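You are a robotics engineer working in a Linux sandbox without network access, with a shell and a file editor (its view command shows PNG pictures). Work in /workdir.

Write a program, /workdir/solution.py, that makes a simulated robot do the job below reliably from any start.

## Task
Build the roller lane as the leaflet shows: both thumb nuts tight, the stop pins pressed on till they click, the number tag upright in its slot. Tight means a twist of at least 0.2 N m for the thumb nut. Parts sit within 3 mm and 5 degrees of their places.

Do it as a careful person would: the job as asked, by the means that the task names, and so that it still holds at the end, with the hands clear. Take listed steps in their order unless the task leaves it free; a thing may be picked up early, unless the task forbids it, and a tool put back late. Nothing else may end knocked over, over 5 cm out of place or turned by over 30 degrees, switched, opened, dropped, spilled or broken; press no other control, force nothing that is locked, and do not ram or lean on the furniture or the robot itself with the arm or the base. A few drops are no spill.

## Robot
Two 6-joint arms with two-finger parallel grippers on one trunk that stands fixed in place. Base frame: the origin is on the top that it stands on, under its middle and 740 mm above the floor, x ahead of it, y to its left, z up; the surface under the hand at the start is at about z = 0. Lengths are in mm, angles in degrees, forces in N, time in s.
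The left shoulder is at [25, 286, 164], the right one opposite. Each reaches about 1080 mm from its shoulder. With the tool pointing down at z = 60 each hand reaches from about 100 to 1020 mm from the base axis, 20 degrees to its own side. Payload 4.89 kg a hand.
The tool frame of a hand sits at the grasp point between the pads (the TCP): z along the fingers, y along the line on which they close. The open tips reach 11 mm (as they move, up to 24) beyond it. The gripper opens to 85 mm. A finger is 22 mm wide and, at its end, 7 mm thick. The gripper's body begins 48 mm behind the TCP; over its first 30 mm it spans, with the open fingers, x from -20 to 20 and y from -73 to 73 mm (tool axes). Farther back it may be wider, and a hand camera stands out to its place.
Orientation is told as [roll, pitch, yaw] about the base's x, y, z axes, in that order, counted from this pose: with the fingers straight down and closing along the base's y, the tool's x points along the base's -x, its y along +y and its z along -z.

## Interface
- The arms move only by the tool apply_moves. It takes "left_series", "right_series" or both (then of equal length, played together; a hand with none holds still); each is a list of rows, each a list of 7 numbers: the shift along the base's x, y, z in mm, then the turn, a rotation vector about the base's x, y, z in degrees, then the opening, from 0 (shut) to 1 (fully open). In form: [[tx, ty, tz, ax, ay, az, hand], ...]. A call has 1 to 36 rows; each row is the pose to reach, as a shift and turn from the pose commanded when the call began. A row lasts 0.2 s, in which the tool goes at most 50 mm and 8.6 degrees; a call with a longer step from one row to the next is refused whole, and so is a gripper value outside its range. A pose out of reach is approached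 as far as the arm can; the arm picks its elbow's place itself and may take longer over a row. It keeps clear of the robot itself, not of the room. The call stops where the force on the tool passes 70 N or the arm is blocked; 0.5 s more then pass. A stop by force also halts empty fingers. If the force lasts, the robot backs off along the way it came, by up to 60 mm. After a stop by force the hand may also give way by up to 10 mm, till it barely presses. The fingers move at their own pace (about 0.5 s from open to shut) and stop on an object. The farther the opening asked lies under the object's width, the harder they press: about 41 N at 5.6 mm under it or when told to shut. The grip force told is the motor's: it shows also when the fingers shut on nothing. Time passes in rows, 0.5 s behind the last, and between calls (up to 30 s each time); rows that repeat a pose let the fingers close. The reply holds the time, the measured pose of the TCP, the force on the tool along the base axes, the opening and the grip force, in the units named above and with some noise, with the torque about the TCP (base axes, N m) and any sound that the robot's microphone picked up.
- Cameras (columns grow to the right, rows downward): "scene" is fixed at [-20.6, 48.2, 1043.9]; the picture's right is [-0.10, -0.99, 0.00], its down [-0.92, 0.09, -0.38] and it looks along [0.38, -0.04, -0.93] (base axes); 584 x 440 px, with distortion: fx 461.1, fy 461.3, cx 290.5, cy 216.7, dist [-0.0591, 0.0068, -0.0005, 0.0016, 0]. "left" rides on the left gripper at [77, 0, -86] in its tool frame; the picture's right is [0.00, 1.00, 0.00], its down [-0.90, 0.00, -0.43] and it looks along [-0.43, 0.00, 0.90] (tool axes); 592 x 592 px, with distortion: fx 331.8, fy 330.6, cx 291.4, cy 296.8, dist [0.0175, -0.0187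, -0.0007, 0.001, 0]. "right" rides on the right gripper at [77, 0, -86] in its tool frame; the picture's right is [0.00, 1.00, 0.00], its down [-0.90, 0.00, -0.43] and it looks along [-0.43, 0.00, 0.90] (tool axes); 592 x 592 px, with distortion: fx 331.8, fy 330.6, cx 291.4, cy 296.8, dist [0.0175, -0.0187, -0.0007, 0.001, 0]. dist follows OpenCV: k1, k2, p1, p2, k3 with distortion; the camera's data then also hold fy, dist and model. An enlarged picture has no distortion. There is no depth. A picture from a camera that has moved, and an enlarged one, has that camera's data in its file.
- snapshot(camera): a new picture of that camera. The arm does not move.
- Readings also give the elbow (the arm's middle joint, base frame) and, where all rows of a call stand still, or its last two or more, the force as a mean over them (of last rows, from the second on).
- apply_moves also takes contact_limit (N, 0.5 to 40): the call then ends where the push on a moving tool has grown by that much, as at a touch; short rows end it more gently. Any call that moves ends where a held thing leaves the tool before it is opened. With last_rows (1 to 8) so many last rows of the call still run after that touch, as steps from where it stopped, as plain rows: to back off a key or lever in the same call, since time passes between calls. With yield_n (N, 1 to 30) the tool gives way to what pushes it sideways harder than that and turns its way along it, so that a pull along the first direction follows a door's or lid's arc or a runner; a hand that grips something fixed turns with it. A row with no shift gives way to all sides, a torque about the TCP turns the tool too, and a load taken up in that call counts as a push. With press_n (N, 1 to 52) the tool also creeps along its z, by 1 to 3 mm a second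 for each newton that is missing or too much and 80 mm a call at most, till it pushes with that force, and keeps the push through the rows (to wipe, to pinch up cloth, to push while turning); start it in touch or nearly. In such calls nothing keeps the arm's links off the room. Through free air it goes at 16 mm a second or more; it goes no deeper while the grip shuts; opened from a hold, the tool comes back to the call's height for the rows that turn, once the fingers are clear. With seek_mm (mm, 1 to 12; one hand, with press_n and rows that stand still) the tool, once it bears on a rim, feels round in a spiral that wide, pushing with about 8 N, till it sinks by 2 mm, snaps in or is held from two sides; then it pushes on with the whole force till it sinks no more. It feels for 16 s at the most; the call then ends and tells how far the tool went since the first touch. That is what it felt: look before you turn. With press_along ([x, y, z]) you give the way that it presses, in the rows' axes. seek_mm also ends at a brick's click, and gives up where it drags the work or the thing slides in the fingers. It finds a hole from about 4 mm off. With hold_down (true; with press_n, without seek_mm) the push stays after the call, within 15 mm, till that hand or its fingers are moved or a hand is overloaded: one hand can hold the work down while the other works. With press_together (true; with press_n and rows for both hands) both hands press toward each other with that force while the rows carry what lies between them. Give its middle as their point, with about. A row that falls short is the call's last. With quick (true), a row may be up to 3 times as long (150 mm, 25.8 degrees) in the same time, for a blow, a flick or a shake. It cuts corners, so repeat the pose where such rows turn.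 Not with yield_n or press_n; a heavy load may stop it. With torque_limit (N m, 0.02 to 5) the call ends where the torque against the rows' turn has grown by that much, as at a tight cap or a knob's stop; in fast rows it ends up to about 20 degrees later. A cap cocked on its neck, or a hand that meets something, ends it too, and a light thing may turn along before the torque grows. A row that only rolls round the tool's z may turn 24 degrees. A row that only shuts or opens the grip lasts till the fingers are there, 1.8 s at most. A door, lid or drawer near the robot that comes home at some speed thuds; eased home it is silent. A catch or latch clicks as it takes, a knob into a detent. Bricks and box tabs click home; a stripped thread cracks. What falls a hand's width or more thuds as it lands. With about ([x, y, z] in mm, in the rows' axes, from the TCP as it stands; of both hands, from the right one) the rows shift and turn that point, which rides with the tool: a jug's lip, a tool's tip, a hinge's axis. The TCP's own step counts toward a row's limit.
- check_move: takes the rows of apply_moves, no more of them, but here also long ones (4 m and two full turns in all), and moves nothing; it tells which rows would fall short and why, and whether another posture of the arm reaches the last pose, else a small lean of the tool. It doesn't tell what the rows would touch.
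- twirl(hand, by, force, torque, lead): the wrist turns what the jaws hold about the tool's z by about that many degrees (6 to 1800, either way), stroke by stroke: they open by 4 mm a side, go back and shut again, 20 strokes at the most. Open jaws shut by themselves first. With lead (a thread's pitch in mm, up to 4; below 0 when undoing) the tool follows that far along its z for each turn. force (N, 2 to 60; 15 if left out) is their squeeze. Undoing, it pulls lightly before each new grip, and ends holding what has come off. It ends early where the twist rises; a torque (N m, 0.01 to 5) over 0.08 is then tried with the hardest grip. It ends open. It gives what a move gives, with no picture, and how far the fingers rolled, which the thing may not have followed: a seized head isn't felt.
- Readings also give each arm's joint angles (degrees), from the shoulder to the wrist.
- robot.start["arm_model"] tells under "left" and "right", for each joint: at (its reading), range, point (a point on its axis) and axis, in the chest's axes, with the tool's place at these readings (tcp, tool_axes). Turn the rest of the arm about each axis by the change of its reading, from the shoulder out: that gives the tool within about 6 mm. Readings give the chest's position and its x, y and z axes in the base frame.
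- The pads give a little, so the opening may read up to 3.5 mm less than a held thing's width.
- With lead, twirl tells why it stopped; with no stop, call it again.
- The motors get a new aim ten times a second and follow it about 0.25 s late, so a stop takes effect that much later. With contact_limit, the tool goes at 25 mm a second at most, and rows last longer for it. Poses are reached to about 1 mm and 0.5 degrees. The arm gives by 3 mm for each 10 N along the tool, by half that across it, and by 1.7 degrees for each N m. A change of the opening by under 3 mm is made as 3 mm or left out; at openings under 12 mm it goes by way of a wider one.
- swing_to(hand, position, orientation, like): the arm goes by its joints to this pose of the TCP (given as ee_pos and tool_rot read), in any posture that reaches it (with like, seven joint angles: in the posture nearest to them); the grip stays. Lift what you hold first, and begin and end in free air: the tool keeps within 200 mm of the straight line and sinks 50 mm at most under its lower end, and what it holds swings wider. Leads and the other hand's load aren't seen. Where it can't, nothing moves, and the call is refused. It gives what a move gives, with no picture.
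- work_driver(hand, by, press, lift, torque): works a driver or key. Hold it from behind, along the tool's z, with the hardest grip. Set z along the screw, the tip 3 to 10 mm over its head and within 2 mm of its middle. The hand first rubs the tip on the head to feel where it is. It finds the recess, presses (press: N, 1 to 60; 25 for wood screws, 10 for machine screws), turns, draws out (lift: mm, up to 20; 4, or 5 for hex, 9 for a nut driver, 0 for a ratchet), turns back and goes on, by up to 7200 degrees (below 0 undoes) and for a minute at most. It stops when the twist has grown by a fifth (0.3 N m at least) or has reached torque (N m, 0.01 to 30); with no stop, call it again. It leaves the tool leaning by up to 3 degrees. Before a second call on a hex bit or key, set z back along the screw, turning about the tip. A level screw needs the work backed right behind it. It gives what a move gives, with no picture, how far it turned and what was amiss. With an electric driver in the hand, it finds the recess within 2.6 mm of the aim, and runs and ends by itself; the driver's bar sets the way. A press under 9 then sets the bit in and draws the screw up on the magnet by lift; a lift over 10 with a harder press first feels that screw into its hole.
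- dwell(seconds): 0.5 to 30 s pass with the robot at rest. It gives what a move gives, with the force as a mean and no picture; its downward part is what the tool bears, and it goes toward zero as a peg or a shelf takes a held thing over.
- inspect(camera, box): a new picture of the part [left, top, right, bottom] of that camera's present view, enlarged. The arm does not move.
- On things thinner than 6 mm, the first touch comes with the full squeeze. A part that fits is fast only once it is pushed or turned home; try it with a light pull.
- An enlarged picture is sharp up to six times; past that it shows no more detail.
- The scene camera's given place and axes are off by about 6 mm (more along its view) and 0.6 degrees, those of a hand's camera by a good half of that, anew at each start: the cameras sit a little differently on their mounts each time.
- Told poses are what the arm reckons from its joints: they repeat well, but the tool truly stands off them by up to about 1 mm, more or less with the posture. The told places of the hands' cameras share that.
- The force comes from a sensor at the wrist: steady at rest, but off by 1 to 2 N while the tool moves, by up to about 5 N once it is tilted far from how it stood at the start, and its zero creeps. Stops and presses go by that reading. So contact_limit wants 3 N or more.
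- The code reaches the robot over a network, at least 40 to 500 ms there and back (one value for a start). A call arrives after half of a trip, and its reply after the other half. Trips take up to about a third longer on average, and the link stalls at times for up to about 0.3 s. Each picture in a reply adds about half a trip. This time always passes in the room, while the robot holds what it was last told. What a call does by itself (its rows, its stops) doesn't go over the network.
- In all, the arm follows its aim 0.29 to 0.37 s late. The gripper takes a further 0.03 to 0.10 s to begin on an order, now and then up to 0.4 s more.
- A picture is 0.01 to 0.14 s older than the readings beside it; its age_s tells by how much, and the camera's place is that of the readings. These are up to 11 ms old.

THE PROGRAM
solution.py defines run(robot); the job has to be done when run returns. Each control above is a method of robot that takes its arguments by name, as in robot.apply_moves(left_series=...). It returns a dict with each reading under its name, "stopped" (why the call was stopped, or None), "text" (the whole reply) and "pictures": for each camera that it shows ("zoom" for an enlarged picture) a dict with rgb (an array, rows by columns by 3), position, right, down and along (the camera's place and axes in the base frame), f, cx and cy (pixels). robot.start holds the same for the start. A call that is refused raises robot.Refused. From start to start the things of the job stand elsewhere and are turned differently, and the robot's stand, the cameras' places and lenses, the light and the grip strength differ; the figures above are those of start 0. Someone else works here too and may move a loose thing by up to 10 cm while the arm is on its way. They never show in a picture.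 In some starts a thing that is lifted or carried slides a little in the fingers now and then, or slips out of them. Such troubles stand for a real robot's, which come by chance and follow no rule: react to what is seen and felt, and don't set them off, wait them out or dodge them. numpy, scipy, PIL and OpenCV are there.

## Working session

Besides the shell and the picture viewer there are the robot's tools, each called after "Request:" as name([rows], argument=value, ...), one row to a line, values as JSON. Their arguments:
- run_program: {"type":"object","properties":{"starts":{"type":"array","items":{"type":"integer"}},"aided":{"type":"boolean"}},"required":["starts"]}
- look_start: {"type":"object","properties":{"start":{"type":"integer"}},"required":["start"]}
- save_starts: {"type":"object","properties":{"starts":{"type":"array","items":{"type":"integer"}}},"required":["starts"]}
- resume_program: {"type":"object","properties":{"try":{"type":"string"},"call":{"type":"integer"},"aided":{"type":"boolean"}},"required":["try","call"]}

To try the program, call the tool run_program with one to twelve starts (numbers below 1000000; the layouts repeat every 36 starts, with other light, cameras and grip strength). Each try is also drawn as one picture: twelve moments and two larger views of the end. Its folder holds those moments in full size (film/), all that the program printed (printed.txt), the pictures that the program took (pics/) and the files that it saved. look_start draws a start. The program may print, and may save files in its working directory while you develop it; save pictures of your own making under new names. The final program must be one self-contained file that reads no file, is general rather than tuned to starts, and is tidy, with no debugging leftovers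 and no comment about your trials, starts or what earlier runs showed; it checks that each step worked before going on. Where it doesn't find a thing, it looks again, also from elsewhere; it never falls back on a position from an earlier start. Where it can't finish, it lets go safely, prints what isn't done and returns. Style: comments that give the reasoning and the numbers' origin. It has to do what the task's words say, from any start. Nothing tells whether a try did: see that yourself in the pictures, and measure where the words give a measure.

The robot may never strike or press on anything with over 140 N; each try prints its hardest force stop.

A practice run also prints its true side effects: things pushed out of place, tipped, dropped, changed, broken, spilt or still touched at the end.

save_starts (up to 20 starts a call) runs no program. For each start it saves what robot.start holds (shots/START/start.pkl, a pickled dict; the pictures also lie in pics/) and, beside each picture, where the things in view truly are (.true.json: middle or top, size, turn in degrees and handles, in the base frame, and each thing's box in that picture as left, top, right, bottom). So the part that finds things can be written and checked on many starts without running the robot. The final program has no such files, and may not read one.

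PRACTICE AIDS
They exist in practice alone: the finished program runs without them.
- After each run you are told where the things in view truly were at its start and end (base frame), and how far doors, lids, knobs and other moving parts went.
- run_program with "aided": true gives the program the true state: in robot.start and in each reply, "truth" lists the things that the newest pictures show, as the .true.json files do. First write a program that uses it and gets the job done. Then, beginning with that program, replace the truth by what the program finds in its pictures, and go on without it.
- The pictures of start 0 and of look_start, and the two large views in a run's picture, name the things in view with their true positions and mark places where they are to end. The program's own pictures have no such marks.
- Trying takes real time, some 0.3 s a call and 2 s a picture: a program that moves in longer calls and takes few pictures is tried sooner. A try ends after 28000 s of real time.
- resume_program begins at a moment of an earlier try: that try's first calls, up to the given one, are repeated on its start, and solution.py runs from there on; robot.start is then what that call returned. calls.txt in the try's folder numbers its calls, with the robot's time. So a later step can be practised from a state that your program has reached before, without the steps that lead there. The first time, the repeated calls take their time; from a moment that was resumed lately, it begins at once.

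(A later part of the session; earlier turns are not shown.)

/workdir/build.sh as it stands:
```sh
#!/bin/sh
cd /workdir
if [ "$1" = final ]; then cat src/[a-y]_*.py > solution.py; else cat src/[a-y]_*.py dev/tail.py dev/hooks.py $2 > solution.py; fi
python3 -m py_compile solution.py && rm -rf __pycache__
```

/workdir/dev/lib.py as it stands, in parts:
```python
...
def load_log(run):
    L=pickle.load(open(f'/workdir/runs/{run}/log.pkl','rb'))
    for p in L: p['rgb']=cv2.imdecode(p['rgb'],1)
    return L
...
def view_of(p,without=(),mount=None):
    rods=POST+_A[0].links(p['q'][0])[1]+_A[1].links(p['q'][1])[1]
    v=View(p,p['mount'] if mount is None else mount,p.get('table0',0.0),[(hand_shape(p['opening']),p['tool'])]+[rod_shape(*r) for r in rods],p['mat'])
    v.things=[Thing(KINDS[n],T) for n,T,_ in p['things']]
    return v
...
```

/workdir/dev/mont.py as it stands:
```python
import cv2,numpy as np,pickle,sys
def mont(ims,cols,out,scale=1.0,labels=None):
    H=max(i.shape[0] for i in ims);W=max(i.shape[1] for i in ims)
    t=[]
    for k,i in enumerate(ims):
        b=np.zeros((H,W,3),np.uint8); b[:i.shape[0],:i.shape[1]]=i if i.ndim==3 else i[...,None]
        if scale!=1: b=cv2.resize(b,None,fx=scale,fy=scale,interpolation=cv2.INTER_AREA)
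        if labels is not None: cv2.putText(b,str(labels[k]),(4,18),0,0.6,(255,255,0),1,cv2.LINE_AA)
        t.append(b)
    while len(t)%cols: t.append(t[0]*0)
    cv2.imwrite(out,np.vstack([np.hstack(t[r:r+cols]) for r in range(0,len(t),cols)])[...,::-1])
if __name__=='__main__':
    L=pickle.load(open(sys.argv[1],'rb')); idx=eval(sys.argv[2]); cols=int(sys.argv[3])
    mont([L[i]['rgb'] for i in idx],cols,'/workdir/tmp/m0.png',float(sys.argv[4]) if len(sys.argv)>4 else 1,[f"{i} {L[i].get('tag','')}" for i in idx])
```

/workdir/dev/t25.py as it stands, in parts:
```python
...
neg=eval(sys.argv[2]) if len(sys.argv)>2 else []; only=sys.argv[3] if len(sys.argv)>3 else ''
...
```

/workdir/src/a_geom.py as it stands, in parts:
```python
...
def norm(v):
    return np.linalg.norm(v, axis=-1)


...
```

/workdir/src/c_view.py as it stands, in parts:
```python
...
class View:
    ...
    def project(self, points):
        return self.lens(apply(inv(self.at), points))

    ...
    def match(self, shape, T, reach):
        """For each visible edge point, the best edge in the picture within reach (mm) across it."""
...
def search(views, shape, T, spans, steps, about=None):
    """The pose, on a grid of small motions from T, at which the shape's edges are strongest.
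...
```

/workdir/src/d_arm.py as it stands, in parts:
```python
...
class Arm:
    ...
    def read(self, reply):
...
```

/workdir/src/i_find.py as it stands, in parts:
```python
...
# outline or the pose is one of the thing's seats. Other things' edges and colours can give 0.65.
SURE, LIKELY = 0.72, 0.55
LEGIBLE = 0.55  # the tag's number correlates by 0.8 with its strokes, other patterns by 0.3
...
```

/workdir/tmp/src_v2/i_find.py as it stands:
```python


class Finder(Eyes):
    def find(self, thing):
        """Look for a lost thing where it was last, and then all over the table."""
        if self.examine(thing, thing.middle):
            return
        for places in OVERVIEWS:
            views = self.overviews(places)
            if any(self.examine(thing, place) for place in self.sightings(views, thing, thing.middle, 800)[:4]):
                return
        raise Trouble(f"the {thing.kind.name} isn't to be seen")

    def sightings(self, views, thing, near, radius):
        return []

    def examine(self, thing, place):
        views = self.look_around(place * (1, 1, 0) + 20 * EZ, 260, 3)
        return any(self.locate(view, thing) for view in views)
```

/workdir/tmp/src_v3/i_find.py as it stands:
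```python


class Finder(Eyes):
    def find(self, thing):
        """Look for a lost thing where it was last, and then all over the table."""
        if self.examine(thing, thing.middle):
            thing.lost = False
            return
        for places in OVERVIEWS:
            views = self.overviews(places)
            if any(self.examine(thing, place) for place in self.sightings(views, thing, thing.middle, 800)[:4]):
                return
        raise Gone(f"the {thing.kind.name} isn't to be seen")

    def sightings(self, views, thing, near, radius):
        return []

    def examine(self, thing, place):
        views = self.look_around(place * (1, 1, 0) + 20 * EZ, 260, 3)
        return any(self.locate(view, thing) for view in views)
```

```bash
cd /workdir && cat src/d_arm.py src/f_room.py
```

```text
# ----------------------------------------------------------------------------------------------
# The arms: kinematics, the room that they take up, and moves.
# ----------------------------------------------------------------------------------------------

DOWN = np.diag([-1.0, 1.0, -1.0])  # the tool's axes at roll = pitch = yaw = 0
WIDEST = 85.0
NO_LOAD = np.zeros((0, 4))

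# From robot.start["arm_model"]: upper arm, forearm, the wrist's two offsets, wrist to TCP. The
# joint ranges are the told ones less a few degrees; the fifth joint's is kept off the wrist's
# singular ends, and the elbow's off the stretched arm.
UPPER, FORE, ASIDE, AHEAD, HAND = 425.0, 392.0, 134.0, 100.0, 242.0
JOINT_LOW = np.array([-167, -92, 14, -63, 20, -171])
JOINT_HIGH = np.array([167, 109, 161, 200, 160, 171])
FOLDED = np.array([-10.0, 70, 60, 90])  # joints 2 to 5 with the hand drawn in, 540 mm up
FARTHEST_BACK = -165  # the first joint of a parked arm

# The camera post between the arms, as rods (two ends and a radius): its foot and its pole. The
# bracket on it counts as a thing in the room, since the robot doesn't keep clear of it by itself.
POST = [((0, 0, 0), (0, 0, 30), 42), ((0, 0, 70), (-165, 0, 780), 15), ((-165, 0, 780), (-165, 0, 1100), 15)]
BRACKET = Shape(1)
BRACKET.box(-125, 71, -33, 33, 84, 110)
# Each arm's base overhangs the table, and low parts may lie partly under it.
BASE_RADIUS = 104.0
OVERHANG = Shape(1)
OVERHANG.drum((0, 0, 65), 60, BASE_RADIUS, outlines=False)


def tip_depth(opening):
    """How far the fingertips reach beyond the TCP: they swing on links 57 mm long."""
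    return 24 - (57 - np.sqrt(57 ** 2 - (opening / 2 - 6) ** 2))


def hand_balls(opening):
    """Balls (x, y, z, radius, in tool axes) that cover the fingers, the gripper, its camera and the last joint."""
    w, tip = opening / 2, tip_depth(opening)
    balls = [(0, 0, z, 40) for z in (-125, -165, -205)] + [(0, 0, z, 46) for z in (-240, -272)]
    balls += [(0, 0, -70, 23), (-42, 0, -102, 24), (48, 0, -108, 18), (82, 0, -100, 25)]
    for g in SIDES:
        balls += [(x, g * (w + 3.5), tip - z, 3.5) for x in (-7.5, 0, 7.5) for z in (3.5, 12, 24)]
        balls += [(x, g * (w + 8), tip - z, 6) for x in (-5, 5) for z in (13, 24, 35)]
        balls += [(0, g * (w + 19), tip - 52, 15), (0, g * 28, -72, 23), (0, g * (47 + w / 6), -75, 19)]
    return np.array(balls, float)


def hand_shape(opening):
    """The gripper as boxes in tool axes, for what it hides from its own camera."""
    w, tip = opening / 2, tip_depth(opening)
    s = Shape(1)
    s.box(-30, 30, -42, 42, -150, -50)
    for g in SIDES:
        s.box(-11, 11, g * w, g * (w + 7), tip - 38, tip)
        s.box(-12, 12, g * (w + 6), g * (w + 15), tip - 45, tip - 5)
        s.box(-19, 19, g * min(w, 8), g * (w + 16), -60, tip - 41)
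        s.box(-15, 15, g * (w + 5), g * (w + 34), tip - 62, tip - 37)
        s.box(-15, 15, g * 30, g * 75, -95, tip - 50)
    return s


def rod_shape(a, b, radius):
    """A rod as a shape and its pose, a little thicker than it is."""
    a, b = np.ravel(a).astype(float), np.ravel(b).astype(float)
    s = Shape(1)
    s.drum((0, 0, 0), norm(b - a) + 1.5 * radius, radius + 8, outlines=False)
    return s, pose((a + b) / 2, Rotation.align_vectors([b - a], [EZ])[0].as_matrix())


def rod_distance(points, a, b):
    """Distance of points from the line piece a to b."""
    along = b - a
    t = np.clip(((points - a) * along).sum(-1) / (along * along).sum(-1), 0, 1)
    return norm(points - a - t[..., None] * along)


def straight(A, B, step=40.0, swing=7.5):
    """Poses on the straight way from A to B, within what a row may do (50 mm, 8.6 degrees)."""
    mm, degrees = gap(A, B)
    count = int(max(1, np.ceil(mm / step), np.ceil(degrees / swing)))
    whole = rotvec(B[:3, :3] @ A[:3, :3].T)
    return [pose(A[:3, 3] + (B[:3, 3] - A[:3, 3]) * k / count, rot(whole * k / count) @ A[:3, :3])
            for k in range(1, count + 1)]


def raised(T, height):
    return shift(z=height) @ T


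class Arm:
    def __init__(self, robot, name):
        self.robot, self.name = robot, name
        self.side = -1 if name == "left" else 1
        self.shoulder = np.array(robot.start["arm_model"][name]["point"][0]) + robot.start["chest position"]
        self.base = self.shoulder * (1, 1, 0)
        self.table = 0.0  # the table's height as the arm reckons it; all poses count from there
        self.heard = ""  # the sounds since this was last cleared
        self.read(robot.start)
        self.aim = self.at  # the pose last commanded, from which rows count
        self.asked = min(self.opening, WIDEST)
        self.camera = inv(self.at) @ View(robot.start["pictures"][name]).told
        self.mount_error = np.eye(4)
        self.calibrated = False
        self.thing = self.grip = self.held = None  # what it holds, how, and its pose in tool axes
        self.mat = None  # the mat's colour in its camera
        self.parked = np.r_[-20 if name == "left" else -60, FOLDED, 0]  # until the room is known

    def read(self, reply):
        def value(key):
            return np.array(reply[f"{self.name}_{key}"], float)

        axes = Rotation.from_euler("xyz", value("tool_rot"), degrees=True).as_matrix() @ DOWN
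        self.at = pose(value("ee_pos") - self.table * EZ, axes)
        self.q = np.delete(value("joint angles"), 2)  # the third reading is no joint
        self.force, self.torque = value("wrist_force"), value("ft_torque")
        self.opening = float(value("opening"))
        self.stopped = reply.get("stopped") or ""
        self.heard += str(reply.get("heard") or "")

    @property
    def load(self):
        """Balls in tool axes along the held thing."""
        if not self.thing:
            return NO_LOAD
        low, high = self.thing.shape.low, self.thing.shape.high
        radius = min((high - low)[::2]) / 2
        ys = np.linspace(low[1] + radius, high[1] - radius, int((high[1] - low[1]) / 20) + 1)
        return np.c_[apply(self.held, [(0, y, low[2] + radius) for y in ys]), np.full(len(ys), radius)]

    def calibrate(self, mount_error, table):
        self.mount_error, self.table, self.calibrated = mount_error, table, True
        self.at, self.aim = raised(self.at, -table), raised(self.aim, -table)

    def links(self, q):
        """For rows of joint angles: the tool poses, and the links as rods from the base outward."""
        q1, q2, q3, q4, q5, q6 = np.radians(np.atleast_2d(q)).T[..., None]
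        out = np.cos(self.side * q1) * EX + np.sin(self.side * q1) * EY
        aside = self.side * np.cross(EZ, out)

        def leaning(angle):
            return np.sin(angle) * out + np.cos(angle) * EZ

        shoulder = self.shoulder + 0 * out
        elbow = shoulder + UPPER * leaning(q2)
        wrist = elbow + FORE * leaning(q2 + q3)
        ahead = leaning(q2 + q3 - q4 + np.pi / 2)
        flange = wrist + ASIDE * aside + AHEAD * ahead
        z = leaning(q2 + q3 - q4 + np.pi) * np.sin(q5) + aside * np.cos(q5)
        x = -ahead * np.cos(q6) - self.side * np.cross(z, ahead) * np.sin(q6)
        tools = np.tile(np.eye(4), (len(z), 1, 1))
        tools[:, :3] = np.stack([x, np.cross(z, x), z, flange + HAND * z], -1)
        rods = [(self.base + 0 * out, shoulder + 20 * EZ, 60),
                (shoulder + 38 * aside, shoulder + 158 * aside, 60),
                (shoulder + 138 * aside, elbow + 138 * aside, 50),
                (elbow + 27 * aside, elbow + 147 * aside, 55),
                (elbow + 7 * aside, wrist + 7 * aside, 38),
                (wrist - 13 * aside, wrist + 127 * aside, 40),
                (flange - 110 * ahead, flange + 10 * ahead, 40)]
        return tools, rods

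    def joints(self, tools):
        """Joint angles (elbow up) for tool poses; rows of NaN where the arm can't take them."""
        tools = np.reshape(tools, (-1, 4, 4))
        x, z = tools[:, :3, 0], tools[:, :3, 2]
        d = tools[:, :3, 3] - HAND * z - self.shoulder
        with np.errstate(invalid="ignore"):
            bearing = np.arctan2(d[:, 1], d[:, 0]) - self.side * np.arcsin(ASIDE / norm(d[:, :2]))
            out = np.cos(bearing)[:, None] * EX + np.sin(bearing)[:, None] * EY
            lean = np.arctan2(-(z * out).sum(1), -z[:, 2])
            ahead = np.cos(lean)[:, None] * out - np.sin(lean)[:, None] * EZ
            far, high = ((d - AHEAD * ahead) * out).sum(1), (d - AHEAD * ahead)[:, 2]
            q3 = np.arccos((far ** 2 + high ** 2 - UPPER ** 2 - FORE ** 2) / (2 * UPPER * FORE))
            q2 = np.arctan2(far, high) - np.arctan2(FORE * np.sin(q3), UPPER + FORE * np.cos(q3))
            q5 = np.arccos(self.side * (z * np.cross(EZ, out)).sum(1))
            q6 = np.arctan2(-self.side * (z * np.cross(ahead, x)).sum(1), -(ahead * x).sum(1))
            q = np.degrees(np.c_[self.side * bearing, q2, q3, q2 + q3 - lean, q5, q6])
            q[:, 0] = wrap(q[:, 0])
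            q[~((q > JOINT_LOW) & (q < JOINT_HIGH)).all(1)] = np.nan
        return q

    def send(self, poses, opening=None, **limits):
        """One call through these poses. True if the tool got to the last one unhindered."""
        if opening is not None:
            self.asked = float(np.clip(opening, 0, WIDEST))
        rows = [[*map(float, T[:3, 3] - self.aim[:3, 3]), *map(float, rotvec(T[:3, :3] @ self.aim[:3, :3].T)),
                 self.asked / WIDEST] for T in poses]
        self.read(self.robot.apply_moves(**{self.name + "_series": rows}, **limits))
        mm, degrees = gap(self.at, poses[-1])
        arrived = not self.stopped and mm < 4 and degrees < 2
        # After a stop or a row that fell short, the robot counts on from where the tool is.
        self.aim = poses[-1] if arrived else self.at
        if "left the tool" in self.stopped:
            raise Trouble("it slipped out of the fingers")
        return arrived

    def follow(self, poses, opening=None, **limits):
        # 20 rows turn by less than half a turn, so that a rotation vector still tells the way.
        return all(self.send(poses[k:k + 20], opening, **limits) for k in range(0, len(poses), 20))

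    def go(self, T, opening=None, step=40.0, **limits):
        return self.follow(straight(self.aim, T, step) + [T], opening, **limits)

    def swing(self, postures):
        """Through these joint postures, as rows that are each as long as a row may be."""
        fine = self.links(sweep([self.q] + list(postures), 0.5))[0]
        rows = [self.aim]
        for T, following in zip(fine, fine[1:]):
            mm, degrees = gap(rows[-1], following)
            if mm > 42 or degrees > 7.5:
                rows.append(T)
        return self.follow(rows[1:] + [fine[-1]] * 2)

    def set_opening(self, opening):
        self.send([self.aim], opening)
        self.send([self.aim] * 2)


def sweep(postures, step):
    """Joint angles on the way through these postures, at most step degrees apart."""
    legs = [np.linspace(a, b, int(np.abs(b - a).max() / step) + 2) for a, b in zip(postures, postures[1:])]
    return np.vstack(legs)


def tool_axes(yaw, pitch=0.0):
    return rot((0, 0, yaw)) @ rot((0, pitch, 0)) @ DOWN
# ----------------------------------------------------------------------------------------------
# The room: what the arms keep clear of, and routes between postures.
# ----------------------------------------------------------------------------------------------

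CELL = 5.0
GRID_X, GRID_Y = np.arange(-200, 900, CELL), np.arange(-1000, 900, CELL)
GRID = np.stack(np.meshgrid(GRID_X, GRID_Y, [0.0], indexing="ij"), -1)[:, :, 0]
LEVELS = np.r_[30:130:10, 150, 175, 200, 240, 280]  # a leaflet is 265 high


def cells(points):
    """The indices of the grid's cells under these points."""
    return tuple(np.clip(np.round((points[..., k] - line[0]) / CELL).astype(int), 0, len(line) - 1)
                 for k, line in enumerate((GRID_X, GRID_Y)))


class Room:
    def __init__(self, arms):
        self.arms = arms
        self.things = []  # the kit's things that have been found
        self.wall = 630.0  # until it is seen: no nearer than the leaflet's stand
        self.table = np.zeros(GRID.shape[:2], bool)  # the cells that lie on it
        self.set_heights(np.full(GRID.shape[:2], LEVELS[-1]))

    def set_heights(self, heights):
        """Keep, for each level, how far each cell is from foreign things that reach that level."""
        self.heights = heights
        lower = np.r_[0, LEVELS[:-1]]
        apart = [cv2.distanceTransform((heights <= h).astype(np.uint8), cv2.DIST_L2, 5) for h in lower]
        self.clutter = np.clip(np.stack(apart, -1) - 0.5, 0, 200) * CELL

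    def map_out(self, views):
        """Whatever is neither bare mat nor part of the kit is in the way."""
        def disc(mm):
            return cv2.getStructuringElement(cv2.MORPH_ELLIPSE, (round(mm / CELL),) * 2)

        def opened(mask, kernel):
            return cv2.morphologyEx(mask.astype(np.uint8), cv2.MORPH_OPEN, kernel) > 0

        mat = opened(np.max([view.lookup(("mat",), GRID)[0] for view in views], 0) > 0.6, disc(15))
        self.wall = GRID_X[mat.sum(1) > 10].max()  # the table's far edge
        table = np.zeros(mat.shape, np.uint8)
        cv2.fillConvexPoly(table, cv2.convexHull(cv2.findNonZero(mat.astype(np.uint8))), 1)
        self.table = table > 0
        # Just beyond the table's near and right edges there is air.
        air = (table == 0) & (cv2.dilate(table, disc(405)) > 0) & (GRID[..., :2] < 0).any(-1)
        free = mat | air | (norm(GRID) < 75)
        for arm in self.arms:
            free |= norm(GRID - arm.base) < BASE_RADIUS
        for thing in self.things:  # with the strip that it hides or shades
            free |= thing.covers(GRID, 6 + 0.5 * thing.shape.high[2])
        # Slim things lie low. Broad ones, and what no view shows, may be as high as a leaflet.
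        taken = cv2.medianBlur((~free).astype(np.uint8), 3)
        heights = np.where(opened(taken, disc(55)), LEVELS[-1], 30 * cv2.dilate(taken, disc(15)))
        # Only leaflets reach back that far from a straight front, and they lean back by 25 degrees.
        depth = np.zeros(mat.shape)
        for i in range(1, len(depth)):
            depth[i] = (depth[i - 1] + CELL) * taken[i]
        leaflets = opened(taken, np.ones((round(175 / CELL), 1), np.uint8)) & (GRID[..., 0] > self.wall - 260)
        self.set_heights(np.where(leaflets, np.minimum(heights, depth / np.tan(np.radians(25))), heights))
        for arm in self.arms:
            self.choose_parking(arm)

    def choose_parking(self, arm):
        """Turn the idle arm back only as far as its shoulder, 100 mm over the table, sweeps freely."""
        for bearing in np.arange(arm.parked[0], FARTHEST_BACK - 1, -5):
            q = np.r_[bearing, FOLDED, 0]
            a, b, radius = arm.links(q)[1][1]
            if self.from_clutter(np.linspace(a[0], b[0], 3)[1:]).min() < radius + 20:
                break
            arm.parked = q

    def from_clutter(self, points):
        """Distance of points from foreign things, and from the wall less 25 mm for its unsure place."""
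        over = np.maximum(points[:, 2:] - LEVELS, 0).astype(np.float32)
        return np.minimum(np.sqrt((self.clutter[cells(points)] ** 2 + over ** 2).min(1)), self.wall - 25 - points[:, 0])

    def bare(self, without):
        """For each cell, how far the bare table reaches around it."""
        free = self.table & (self.heights == 0) & (norm(GRID) > 75)
        for arm in self.arms:
            free &= norm(GRID - arm.base) > BASE_RADIUS
        for thing in self.things:
            if thing is not without:
                free &= ~thing.covers(GRID)
        return cv2.distanceTransform(free.astype(np.uint8), cv2.DIST_L2, 5) * CELL

    def from_things(self, points, without=()):
        """Distance of points from the table, the post's bracket, the arms' bases and the kit."""
        best = points[:, 2].copy()
        low = np.flatnonzero(best < 200)
        without = [*without, *(arm.thing for arm in self.arms)]
        fixed = [(BRACKET, np.eye(4))] + [(OVERHANG, pose(arm.base)) for arm in self.arms]
        for shape, T in fixed + [(t.shape, t.at) for t in self.things if t not in without]:
            local = apply(inv(T), points[low])
            near = ((local > shape.low - 65) & (local < shape.high + 65)).all(1)
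            if near.any():
                best[low[near]] = np.minimum(best[low[near]], shape.distance(local[near]))
        return best

    def clearance(self, arm, q, opening, load=NO_LOAD, without=(), other_parked=True):
        """For each posture, the mm to spare toward the robot itself, the kit, and foreign things.

        The robot ends its rows up to 30 mm short of the arm's own links (42 for the wrist), 25 mm
        short of the other arm and 15 mm short of the post, so these margins are taken off."""
        tools, rods = arm.links(q)
        balls = np.vstack([hand_balls(opening), load])
        hand = np.einsum("nij,kj->nki", tools[:, :3, :3], balls[:, :3]) + tools[:, None, :3, 3]

        def beads(some):
            return (np.concatenate([np.linspace(a, b, 6, axis=1) for a, b, _ in some], 1),
                    np.repeat([r for _, _, r in some], 6))

        def spare(points, sizes, others, margin):
            return np.min([(rod_distance(points, np.reshape(a, (-1, 1, 3)), np.reshape(b, (-1, 1, 3)))
                            - sizes).min(1) - r for a, b, r in others], 0) - margin

        other = next(a for a in self.arms if a is not arm)
        far_tool, far_rods = other.links(other.parked if other_parked else other.q)
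        far_rods.append((apply(far_tool[0], (0, 0, -200)), apply(far_tool[0], (0, 0, -50)), 100))
        links, wrists, held = beads(rods[2:]), beads(rods[5:]), (hand, balls[:, 3])
        body = np.min([spare(*held, rods[:3], 30), spare(*wrists, rods[:3], 42), spare(*held, rods[4:5], 15),
                       spare(*held, POST, 15), spare(*links, POST, 25),
                       spare(*held, far_rods, 25), spare(*links, far_rods, 30)], 0)
        points, sizes = np.concatenate([hand, wrists[0]], 1), np.r_[balls[:, 3], wrists[1]]
        distances = self.from_things(points.reshape(-1, 3), without), self.from_clutter(points.reshape(-1, 3))
        return np.stack([body] + [(d.reshape(len(tools), -1) - sizes).min(1) for d in distances], -1)

    def route(self, arm, goal):
        """Postures that lead to the goal posture through free air, or None."""
        def spare(q):
            return self.clearance(arm, q, arm.asked, arm.load, other_parked=False)

        ends = np.array([arm.q, goal])
        at_ends = spare(ends)

        def free(way):
            for step in (12, 2):
                q = sweep([arm.q, *way], step)
                # These margins cover the corners that the arm cuts. Ends that are nearer to something
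                # have to be left at once: by 1 mm more for each degree on the way.
                apart = np.abs(q[:, None] - ends).max(-1)[..., None]
                if (spare(q) < np.minimum((8, 25, 25), (at_ends - 3 + apart * (0.3, 1, 1)).min(1))).any():
                    return False
            return True

        def ways():
            yield [goal]
            tools = arm.links(ends)[0]
            for height in (40, 100, 180, 260, 340):
                top = min(tools[:, 2, 3]) + height
                lifted = arm.joints([raised(T, max(top - T[2, 3], 0)) for T in tools])
                lifted = [q for q in lifted if not np.isnan(q).any()]
                yield [*lifted, goal]
                # Turning the hand before, or after, the way across keeps a long load off the post.
                yield from ([*lifted[:1], np.r_[np.mean(ends[:, :5], 0), q[5]], *lifted[1:], goal] for q in ends)
            folded = [np.r_[q[0], FOLDED, q[5]] for q in ends]
            yield from ([folded[0], goal], [folded[1], goal], [*folded, goal])
            random = np.random.default_rng(0)
            for _ in range(300):
                via = np.linspace(*ends, 4)[1:3] + random.normal(0, (20, 15, 20, 20, 15, 30)) - (0, 10, 10, 20, 0, 0)
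                yield [*np.clip(via, JOINT_LOW, JOINT_HIGH), goal]

        return next((way for way in ways() if free(way)), None)
```

```bash
cd /workdir && cat src/g_plan.py; cat dev/t6.py
```

```text
# ----------------------------------------------------------------------------------------------
# Choosing an arm and a grip.
# ----------------------------------------------------------------------------------------------

TILTS = (0, 10, -10, 20, -20, 30, -30, 40, -40)  # about the closing line, to reach beside the robot's own links
CRUISE = 80.0  # a carried thing's underside passes 14 mm over the studs, the highest part of the kit
# Least clearance toward the robot, the kit and foreign things. The first and last may be below
# zero, since the robot's margins are mostly smaller than allowed for and the map errs to safety.
LEAST = np.array([-15, 0, -10])
HALF_FINGER = 11.0


class Grip:
    """A way to hold a kind of thing; `tool` is the tool's pose in the thing's own axes."""

    def __init__(self, kind, tips, axes, cost=0.0):
        self.kind, self.cost = kind, cost
        self.width = kind.shape.extent(axes[:, 1])
        self.opening = self.width + kind.slack
        self.tool = pose(tips - tip_depth(self.width) * axes[:, 2], axes)


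def grips(kind, before, after):
    """Grips, the best first, that take a thing from one way of resting to another."""
    ups, found = (before[2, :3], after[2, :3]), []
    if before is after is kind.rests[0]:
        for tilt, (spin, slide, rise) in itertools.product(TILTS, [(0, 0, 0), *kind.others]):
            height = max(kind.tips + rise, kind.floor + HALF_FINGER * abs(np.sin(np.radians(tilt))))
            cost = abs(tilt) / 10 + abs(slide) / 30 + rise / 4 + spin / 45
            found.append(Grip(kind, (0, slide, height), tool_axes(90 + spin, tilt), cost))
        return sorted(found, key=lambda grip: grip.cost)
    # A fallen thing is turned about the closing line, by a hand that leans half that far at either
    # end. If it is only to be moved, as when it has rolled up to something, more grips will do.
    across = EX if abs(ups[0][2]) > 0.9 else unit(np.cross(ups[0], EZ))
    ways = itertools.product((across, np.cross(ups[0], across)), (0, 6, -6)) if before is after else [(across, 0)]
    for (closing, slide), lean, side in itertools.product(ways, (0, 8, -8, 20, -20, 35, -35), SIDES):
        along = rot(lean * closing) @ -unit(sum(ups))
        axes = np.c_[np.cross(side * closing, along), side * closing, along]
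        tips = kind.shape.middle + 7 * along + slide * np.cross(ups[0], closing)
        for up in ups:
            floor = kind.floor if up[2] > 0.99 else kind.shape.lowest(up)
            tips = tips + up * max(floor + HALF_FINGER * abs(axes[:, 0] @ up) - tips @ up, 0)
        if kind.shape.extent(closing) + kind.slack < WIDEST and max(along @ up for up in ups) < -0.3:
            found.append(Grip(kind, tips, axes, abs(lean) / 10 + abs(slide) / 10))
    return sorted(found, key=lambda grip: grip.cost)


def lift_for(kind, at):
    return max(CRUISE - at[2, 3] - kind.shape.lowest(at[2, :3]), 25)


@dataclass
class Plan:
    cost: float
    arm: Arm
    thing: Thing
    grip: Grip
    start: np.ndarray  # the thing's pose where it lies, turned as the grip needs it
    end: np.ndarray  # and where it is to go
    stroke: float = 0.0  # how far the hand can turn a nut from there
    final: bool = True  # else it only goes to another spot on the table


class Planner:
    def __init__(self, room):
        self.room = room
        self.barred = []  # (arm, tool pose) that didn't work out

    def costs(self, arm, thing, places, grip):
        """What it costs to come down on the thing at each of these poses; infinite if the hand can't."""
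        heights = np.linspace(0, lift_for(thing.kind, places[0]), 4)
        q = arm.joints([raised(P @ grip.tool, h) for P in places for h in heights]).reshape(len(places), -1, 6)
        cost = np.full(len(places), np.inf)
        reached = np.ptp(q, axis=1).max(1) < 60
        for by, T in self.barred:
            if by is arm:
                reached &= [np.hypot(*gap(P @ grip.tool, T)) > 5 for P in places]
        if reached.any():
            spare = self.room.clearance(arm, q[reached].reshape(-1, 6), grip.opening, without=[thing])
            spare = spare.reshape(-1, len(heights), 3).min(1)
            cramped = np.maximum((20, 6, 8) - spare, 0) @ (1 / 8, 1 / 2, 1 / 4) + abs(q[reached, 0, 5]) / 400
            cost[reached] = np.where((spare > LEAST).all(1), cramped, np.inf)
        return cost

    def best_turn(self, arm, thing, at, grip):
        """Of the poses that are the same to the thing, the cheapest for this grip: (cost, pose)."""
        places = [at @ turn(z=angle) for angle in (thing.kind.turns if abs(at[2, 2]) > 0.9 else [0])]
        cost = self.costs(arm, thing, places, grip)
        return cost.min(), places[cost.argmin()]

    def best_stroke(self, arm, nut, at, grip):
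        """Where the hand turns a nut clockwise most freely: (cost, first pose, degrees)."""
        step, longest = 7.5, 18
        places = [at @ turn(z=-step * k) for k in range(round(360 / step) + longest)]
        cost = self.costs(arm, nut, places, grip)
        wrist = arm.joints([P @ grip.tool for P in places])[:, 5]
        cost[1:][abs(np.diff(wrist)) > 180] = np.inf  # the wrist can't pass its end
        best, k, n = min((cost[k:k + n + 1].max() + 3 * (longest / n - 1), k, n)
                         for n in range(4, longest + 1) for k in range(len(places) - longest))
        return best, places[k], n * step

    def direct(self, thing, at, target, arms):
        """The cheapest way to take the thing from `at` to the target in one grip, or None.

        arms: {arm: what using it costs}."""
        kind, best = thing.kind, None
        upright, rest = kind.rests[0], kind.rest_of(at)
        if rest is not upright and kind is not TAG:  # only a tag can't be stood on the table first
            return None
        for grip in grips(kind, rest, upright)[:1 if kind is NUT else None]:
            for arm, extra in arms.items():
                if best and best.cost <= grip.cost + extra:
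                    continue
                first, start = self.best_turn(arm, thing, at, grip)
                if first < np.inf:
                    second, *end = (self.best_stroke if kind is NUT else self.best_turn)(arm, thing, target, grip)
                    cost = first + second + grip.cost + extra
                    if cost < (best.cost if best else np.inf):
                        best = Plan(cost, arm, thing, grip, start, *end)
        return best

    def spots(self, arm, thing, grip, rest):
        """(cost, pose) on the bare table at which this arm can lay the thing down, the best first."""
        bare, shape = self.room.bare(thing), thing.shape
        outline = np.array([(x, y, z) for x in (shape.low[0], shape.high[0]) for z in (shape.low[2], shape.high[2])
                            for y in np.linspace(shape.low[1], shape.high[1], 9)])
        middles = GRID[::8, ::8][(bare[::8, ::8] > 25) & (GRID[::8, ::8, 0] > 100)]
        # Room around it counts most, then nearness to the line on which both arms work best.
        extras = abs(middles[:, 0] - 400) / 150 + abs(middles[:, 1]) / 300 + norm(middles - thing.middle) / 400
        found = []
        for middle, extra in zip(middles, extras):
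            places = [flat(*middle, yaw) @ rest for yaw in range(0, 360, 30)]
            free = np.array([bare[cells(apply(P, outline))].min() for P in places])
            cramped = np.where(free > 15, np.maximum(70 - free, 0) / 15, np.inf)
            found.append((extra + cramped.min(), places, extra + cramped))
        best = []
        for _, places, cost in sorted(found, key=lambda spot: spot[0])[:60]:
            cost = cost + self.costs(arm, thing, places, grip)
            if cost.min() < np.inf:
                best.append((cost.min(), places[cost.argmin()]))
        return sorted(best, key=lambda spot: spot[0])

    def takes(self, thing, at, arms, turning):
        """(cost, arm, grip, start, next rest) for all ways to take the thing up and, if wanted,
        turn it toward upright by a quarter turn at most."""
        kind = thing.kind
        before = after = kind.rest_of(at)
        if turning:
            after = kind.rests[0] if before[2, 2] > -0.5 else kind.rest_of(turn(*ON_SIDE))
        found = []
        for grip, (arm, extra) in itertools.product(grips(kind, before, after), arms.items()):
            cost, start = self.best_turn(arm, thing, at, grip)
            if cost < np.inf:
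                found.append((cost + grip.cost + extra, arm, grip, start, after))
        return sorted(found, key=lambda way: way[0])

    def by_table(self, thing, target, arms):
        """A move to a spot on the table from which the thing can go on, or None."""
        def onward(at):
            if thing.kind is TAG or at[2, 2] > 0.9:
                plan = self.direct(thing, at, target, arms)
                return plan.cost if plan else np.inf
            return min((way[0] for way in self.takes(thing, at, arms, True)), default=np.inf)

        ways = [(way[0] + 4 * (not turning), *way[1:]) for turning in (False, True)[:1 if thing.kind is TAG else 2]
                for way in self.takes(thing, thing.at, arms, turning)[:3]]
        for cost, arm, grip, start, rest in sorted(ways, key=lambda way: way[0]):
            ends = [(here + onward(end), end) for here, end in self.spots(arm, thing, grip, rest)[:8]]
            total, end = min(ends, key=lambda spot: spot[0], default=(np.inf, None))
            if total < np.inf:
                return Plan(cost, arm, thing, grip, start, end, final=False)
        return None

    def plan(self, things, target, arms):
        """The next move that brings one of these things to the target, or nearer to it."""
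        plans = [plan for plan in (self.direct(thing, thing.at, target, arms) for thing in things) if plan]
        plans = plans or [plan for plan in (self.by_table(thing, target, arms) for thing in things) if plan]
        if not plans:
            raise Hopeless(f"no grip reaches both the {things[0].kind.name} and its place")
        return min(plans, key=lambda plan: plan.cost)
exec(open('/workdir/dev/lib.py').read())
for s in eval(sys.argv[1]):
    room=true_room(s); P=Planner(room); out=[]; t0=time.time(); last=room.arms[0]
    for kind,goal in STEPS:
        G=room.frame.at@goal; c=[t for t in room.things if t.kind is kind and not t.placed]
        if not c: out.append(kind.name.split()[-1][:3]+'?'); continue
        for _ in range(3):
            try: p=P.plan(c,G,{a:0 if a is last else 1.5 for a in room.arms})
            except Trouble: out.append('!'+kind.name.split()[-1]); th=c[0]; break
            th=p.thing; tilt=round(angle_between(p.grip.tool[:3,2],-EZ)); last=p.arm
            out.append(p.arm.name[0].upper()+(str(tilt) if tilt else '')+('s' if p.grip.cost>tilt/10+.1 else '')+('(%.0f)'%p.cost if p.cost>7 else '')+('[%d]'%p.stroke if 0<p.stroke<135 else '')+('' if p.final else '>table'))
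            if p.final: break
            th.at=p.end
        th.at=G; th.placed=True
    print(s,' '.join(out),'%.0fs'%(time.time()-t0),flush=True)
```

```bash
cd /workdir && wc -l tmp/a.txt tmp/b.txt; ps aux | grep t25 | head -3; tail -2 tmp/a.txt tmp/b.txt 2>&1 | cut -c1-200
```

```text
  65 tmp/a.txt
  23 tmp/b.txt
  88 total
agent     7264  0.0  0.0   4320  2660 ?        S    12:16   0:00 grep t25
tail: option used in invalid context -- 2
```

```bash
cd /workdir && while pgrep -f t25.py >/dev/null; do sleep 10; [ $SECONDS -gt 560 ] && break; done; cat tmp/b.txt tmp/a.txt | python3 -c "
import sys,re,collections
d=collections.defaultdict(list); neg=[]
for l in sys.stdin:
    m=re.match(r'(\S+) (\d+) (.*?) q (\S+) .*?(?:err (\S+))? \[',l.replace('] up [',' ').replace(' [ ',' ',0)) 
    run,i=l.split()[:2]; name=re.search(r'\d+ ([a-z ]+) q',l[len(run):]).group(1); q=float(re.search(r' q (\S+)',l).group(1)); e=re.search(r'err (\S+)',l); e=float(e.group(1)) if e else -1
    d[name,0<=e<4].append((q,run[-2:]+'#'+i,e)); n=re.search(r'no  tag (\S+)',l)
    if n and name!='number tag': neg.append(float(n.group(1)))
for k in sorted(d): print(k,len(d[k]),sorted(d[k])[:5] if k[1] else sorted(d[k])[-6:])
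print('neg tags',sorted(neg)[-10:])
"
```

```text
('brake roller', True) 2 [(0.69, '17#22', 1.1), (0.72, 't3#22', 1.0)]
('guide rail', True) 1 [(1.17, 't3#55', 1.4)]
('lane roller', True) 4 [(0.62, 't3#29', 0.9), (0.8, 't3#39', 0.8), (0.91, '17#29', 0.4), (1.0, '19#21', 1.0)]
('number tag', True) 12 [(1.0, 't7#140', 1.4), (1.09, '19#85', 0.7), (1.18, '19#96', 0.6), (1.21, 't4#112', 0.8), (1.22, '19#90', 1.1)]
('stop bar', True) 2 [(1.1, '17#64', 1.2), (1.19, '19#61', 1.3)]
('stop pin', True) 21 [(0.78, '17#78', 0.9), (0.81, '17#71', 1.3), (0.81, 't4#95', 0.8), (0.83, 't1#84', 0.9), (0.83, 't7#108', 0.6)]
('tag reader', True) 2 [(0.94, '17#15', 0.9), (1.11, 't3#15', 1.7)]
('thumb nut', False) 27 [(0.59, 't7#49', 401.0), (0.59, 't7#55', 141.6), (0.63, 't7#89', 136.8), (0.64, 't7#69', 132.2), (0.66, 't7#40', 130.2), (0.79, 't1#30', 5.1)]
('thumb nut', True) 18 [(0.56, 't4#72', 3.2), (0.7, 't4#62', 1.6), (0.75, '17#54', 0.5), (0.75, 't7#30', 0.7), (0.78, 't1#49', 0.9)]
neg tags [0.21, 0.22, 0.23, 0.24, 0.28, 0.3, 0.32, 0.67, 0.92, 1.07]
```

```bash
cd /workdir && grep -E "start7 (40|69|89|55|49) " tmp/a.txt | cut -c1-130; cat > dev/t32.py <<'E'
exec(open('/workdir/dev/lib.py').read())
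import re
L=load_log('029_start7'); ims=[]; lab=[]
for l in open('/workdir/tmp/a.txt'):
    m=re.match(r'029_start7 (40|69|89|55|49) .*? \[([-0-9. ]*)\] up',l)
    if not m: continue
    i=int(m.group(1)); c=np.array(m.group(2).split(),float)
    for x in L[i-2:i+1]:
        v=view_of(x); u=v.project(c); S=130; r=45*v.focal[0]/norm(v.eye-c); sc=S/2/r
        M=np.array([[sc,0,S/2-sc*u[0]],[0,sc,S/2-sc*u[1]]]); im=cv2.warpAffine(x['rgb'],M,(S,S)); cv2.circle(im,(S//2,S//2),18,(255,0,255),1); ims.append(im); lab.append(str(x['i']))
mont(ims,9,'/workdir/tmp/m0.png',1,lab)
E
python3 dev/t32.py
```

```text
029_start7 40 thumb nut q 0.66 [291.8 117.5  31.7] up [0.08 0.1  0.99] err 130.2 [(90, -150.0)] 12s | no  tag 0.00 
029_start7 49 thumb nut q 0.59 [ 297.6 -323.3   25.1] up [-0.  1.  0.] err 401.0 [(90, -150.0)] 10s | no  tag 0.00 
029_start7 55 thumb nut q 0.59 [308.1 109.4  30.9] up [-0.    0.57  0.82] err 141.6 [(90, -150.0)] 7s | no  tag 0.03 
029_start7 69 thumb nut q 0.64 [292.4 117.2  36.6] up [-0. -0. -1.] err 132.2 [(90, -153.0)] 6s | no  tag 0.00 
029_start7 89 thumb nut q 0.63 [301.9 111.3  25.2] up [-0.    0.67  0.74] err 136.8 [(90, -153.0)] 7s | no  tag 0.00 
```

View /workdir/tmp/m0.png

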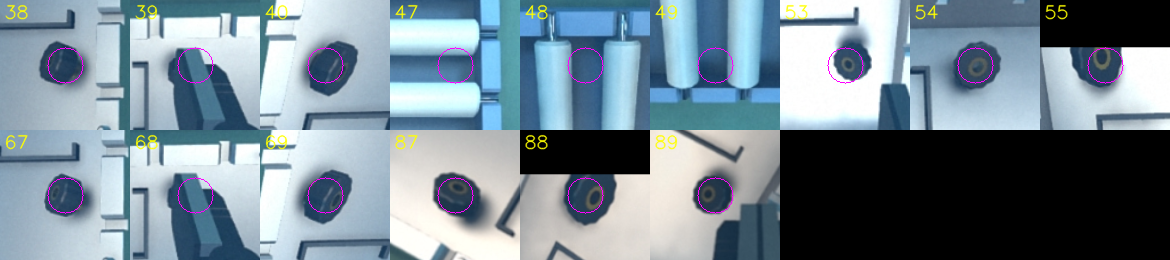

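```bash
cd /workdir && cat > dev/t33.py <<'E'
exec(open('/workdir/dev/lib.py').read())
run='029_start7'; L=load_log(run)
for i in (30,33,40,55,69,89):
    p=L[i]
    if 'exam' not in p: continue
    e=p['exam']; tr={tuple(t['centre']):(t['tilt'],t['yaw']) for x in L[i-2:i+1] for t in x['truth'] or [] if t['name']=='thumb nut'}
    print(i,e['place'],tr,[(T[:3,3].round(),pl) for n,T,pl in p['things'] if n=='thumb nut'],p['lost'])
E
python3 dev/t33.py; grep -n "nut" runs/029_start7/notes.txt | head -24 | cut -c1-170
```

```text
30 [155.95  47.01  12.6 ] {(177.0, 59.0, 13.0): (90, -150.0), (300.0, 114.0, 18.0): (37, -125.0)} [(array([297., 117.,  10.]), False), (array([160.,  40.,  13.]), False)] [8]
40 [179.16  64.17   0.  ] {(177.0, 59.0, 13.0): (90, -150.0), (300.0, 114.0, 18.0): (37, -125.0)} [(array([297., 117.,  10.]), False), (array([160.,  40.,  13.]), False)] [8]
55 [328.19   7.63   0.  ] {(177.0, 59.0, 13.0): (90, -150.0), (300.0, 114.0, 18.0): (37, -125.0)} [(array([297., 117.,  10.]), False), (array([160.,  40.,  13.]), False)] [8]
69 [177.16  63.37   0.  ] {(176.0, 59.0, 13.0): (90, -153.0), (300.0, 114.0, 18.0): (37, -125.0)} [(array([297., 117.,  10.]), False), (array([180.,  62.,  13.]), False)] [8]
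89 [328.19   7.63   0.  ] {(176.0, 59.0, 13.0): (90, -153.0), (300.0, 114.0, 18.0): (37, -125.0)} [(array([297., 117.,  10.]), False), (array([180.,  62.,  13.]), False)] [8]
3:  [32 74s] choose ===== thumb nut right cost 0.17 tilt 0 135.0 
4:  [35 82s] locate #12 thumb nut [0.36, 0.5] err [-0.2  0.1 -0.8]
7:  [43 95s] DROP thumb nut place
8:  [57 117s] EXAM #15 thumb nut q 0.73 [300.7 115.   16.9] [-0.19  0.52  0.83] cpu 6 ([300.0, 114.0, 18.0], 37, -125.0)
9:  [57 117s] choose ===== thumb nut right cost 0.18 tilt 0 135.0 
10:  [59 127s] locate #16 thumb nut [0.42, 0.57] err [-0.7  0.5 -0.9]
13:  [66 139s] DROP thumb nut origin
14:  [81 164s] EXAM #19 thumb nut q 0.63 [120.3  93.3   8.8] [-0.   -0.04 -1.  ] cpu 6 ([121.0, 93.0, 9.0], 180, 55.0)
15:  [81 164s] choose ===== thumb nut right cost 1.84 tilt 45  TABLE [160.   40.   12.6]
16:  [83 176s] locate #20 thumb nut [0.61, 0.61] err [-0.3  0.1 -0.7]
21:  [95 199s] choose ===== thumb nut right cost 1.91 tilt 45  TABLE [160.   0.   0.]
22:  [97 204s] locate #21 thumb nut [0.27, 0.4] err [-0.6 -0.4 -0.3]
27:  [109 228s] choose ===== thumb nut right cost 0.17 tilt 0 135.0 
28:  [111 231s] locate #22 thumb nut [0.52, 0.52] err [-0.3  0.6 -0.7]
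31:  [118 243s] DROP thumb nut origin
32:  [131 260s] EXAM #25 thumb nut q 0.7 [93.8 33.5  8.8] [ 0.03  0.01 -1.  ] cpu 5 ([94.0, 33.0, 9.0], 180, 162.0)
33:  [131 260s] choose ===== thumb nut right cost 1.86 tilt 45  TABLE [160.   40.   12.6]
34:  [134 272s] locate #26 thumb nut [0.64, 0.64] err [-0.1  0.2 -0.7]
39:  [146 296s] choose ===== thumb nut right cost 1.91 tilt 45  TABLE [160.   0.   0.]
40:  [148 301s] locate TROUBLE the thumb nut isn't where it was
41:  [148 301s] pick TROUBLE the thumb nut isn't where it was
42:  [155 315s] EXAM #30 thumb nut q 0.46 [172.3  58.5  11. ] [ 0.16  0.98 -0.1 ] cpu 4 ([177.0, 59.0, 13.0], 90, -150.0)
43:  [184 394s] EXAM #40 thumb nut q 0.37 [292.7 117.   35.1] [ 0.06 -0.01 -1.  ] cpu 5 ([177.0, 59.0, 13.0], 90, -150.0)
44:  [193 422s] EXAM #43 thumb nut q 0.28 [104.2 366.   12.5] [0.28 0.94 0.21] cpu 4 ([177.0, 59.0, 13.0], 90, -150.0)
```

```bash
cd /workdir && sed -i 's/^SURE, LIKELY = 0.72, 0.55/SURE, LIKELY = 0.68, 0.5/' src/i_find.py && (python3 dev/t6.py "range(0,36,2)" > tmp/a.txt & python3 dev/t6.py "range(1,36,2)" > tmp/b.txt; wait); sort -n tmp/a.txt tmp/b.txt
```

```text
029_start7 164 number tag q 0.00  [(0, 0.0)] 8s | no  tag 0.00 
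0 L R R R10 R10 R10 R10 Rs Rs R R R R R R 2s
1 L L L L L L L10 Ls Ls L L L L R R 4s
2 L R R R R R10 R10 Ls Ls L L L L L L 2s
3 L L L L L L L Ls Ls L L L L10 R R 3s
4 L R10 R10 R10 R10 R10 R10 Rs L10s L L[120] L L L L 2s
5 L R R R R R R Rs Ls L L L L L L 2s
6 L L L L L L R10 Rs Rs R R R R R R 2s
7 L L L L L L L Ls Ls L R R R L L 2s
8 L40s(8) L L L L L L Ls Ls L L L L R10 R 3s
9 L R R R R R R Rs Rs R R R R L L 2s
10 L L L L L L L Ls Ls L L L L R R 2s
11 L10 L L L L L L Ls Ls R(9)[67] R20>table R L L R R 7s
12 L L L L L L L10 Ls Ls L L L L L L 2s
13 L L L L L L R Rs Rs R R R R R R 2s
14 L10 L L L L L L20 Ls Ls L R R R R R 2s
15 L R10 R10 R10 R10 R10 R10 Rs Rs R R R R R R 3s
16 L R10 R R10 R10 R10 R10 Rs Rs R[120] R R R R R 3s
17 L L10 L L L L R20 Rs Rs R R L L L10 R 3s
18 L L L L L L L Ls Ls L R R R R10 R10 2s
19 L L L L L L R20 R10s Rs R[105] R Rs R R R 3s
20 L R R R R R R10 Rs Rs R R R R R R 2s
21 L R R R R R R Rs Rs R R R R R R 2s
22 L10 R10 R10 R10 R10 R10 R10 Rs Rs R R R R R R 3s
23 L10 L L L L L R10 Rs R R R R R R R 3s
24 L L L L L L L10 Ls Ls R R R R R R 2s
25 rea? L L L L L R10 Rs Rs R L L L pin? L 2s
26 R L L L L L L Ls Ls L nut? L L L10 R 2s
27 L30 L L L L L L Ls Ls R nut? R R R R 2s
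28 L10 R R R R R R Rs Rs R R R R R tag? 2s
029_start7 167 number tag q 0.03 [ -82.1 -393.7    2. ] up [-1. -0.  0.] err 770.6 [(0, 0.0)] 11s | no  tag 0.00 
029_start7 170 number tag q 0.10 [ 369.3 -294.3   50. ] up [-0.01  0.03 -1.  ] err 557.5 [(0, 0.0)] 10s | no  tag 0.00 
29 L R R R10 R10 R10 R10 Rs Rs R R R R R R 3s
30 L L L L L L R20 Rs Rs R nut? R R L R 2s
31 L L L L L10 L L Ls Ls L L R10s R R R 1s
32 L R10 R R10 R10 R20 R10 Ls Ls L[105] L L L L L 4s
33 R R R R R R R Rs Rs R R R R R R 1s
34 L R10 R R R10 R10 R10 Rs R10s nut? nut? R R pin? R 3s
35 L L L L L L L Ls Ls L L L10 R R20 R 1s
```

```bash
cd /workdir && pkill -f t25.py; cp -r src tmp/src_v4 && ./build.sh && echo ok
```

```text
ok
```

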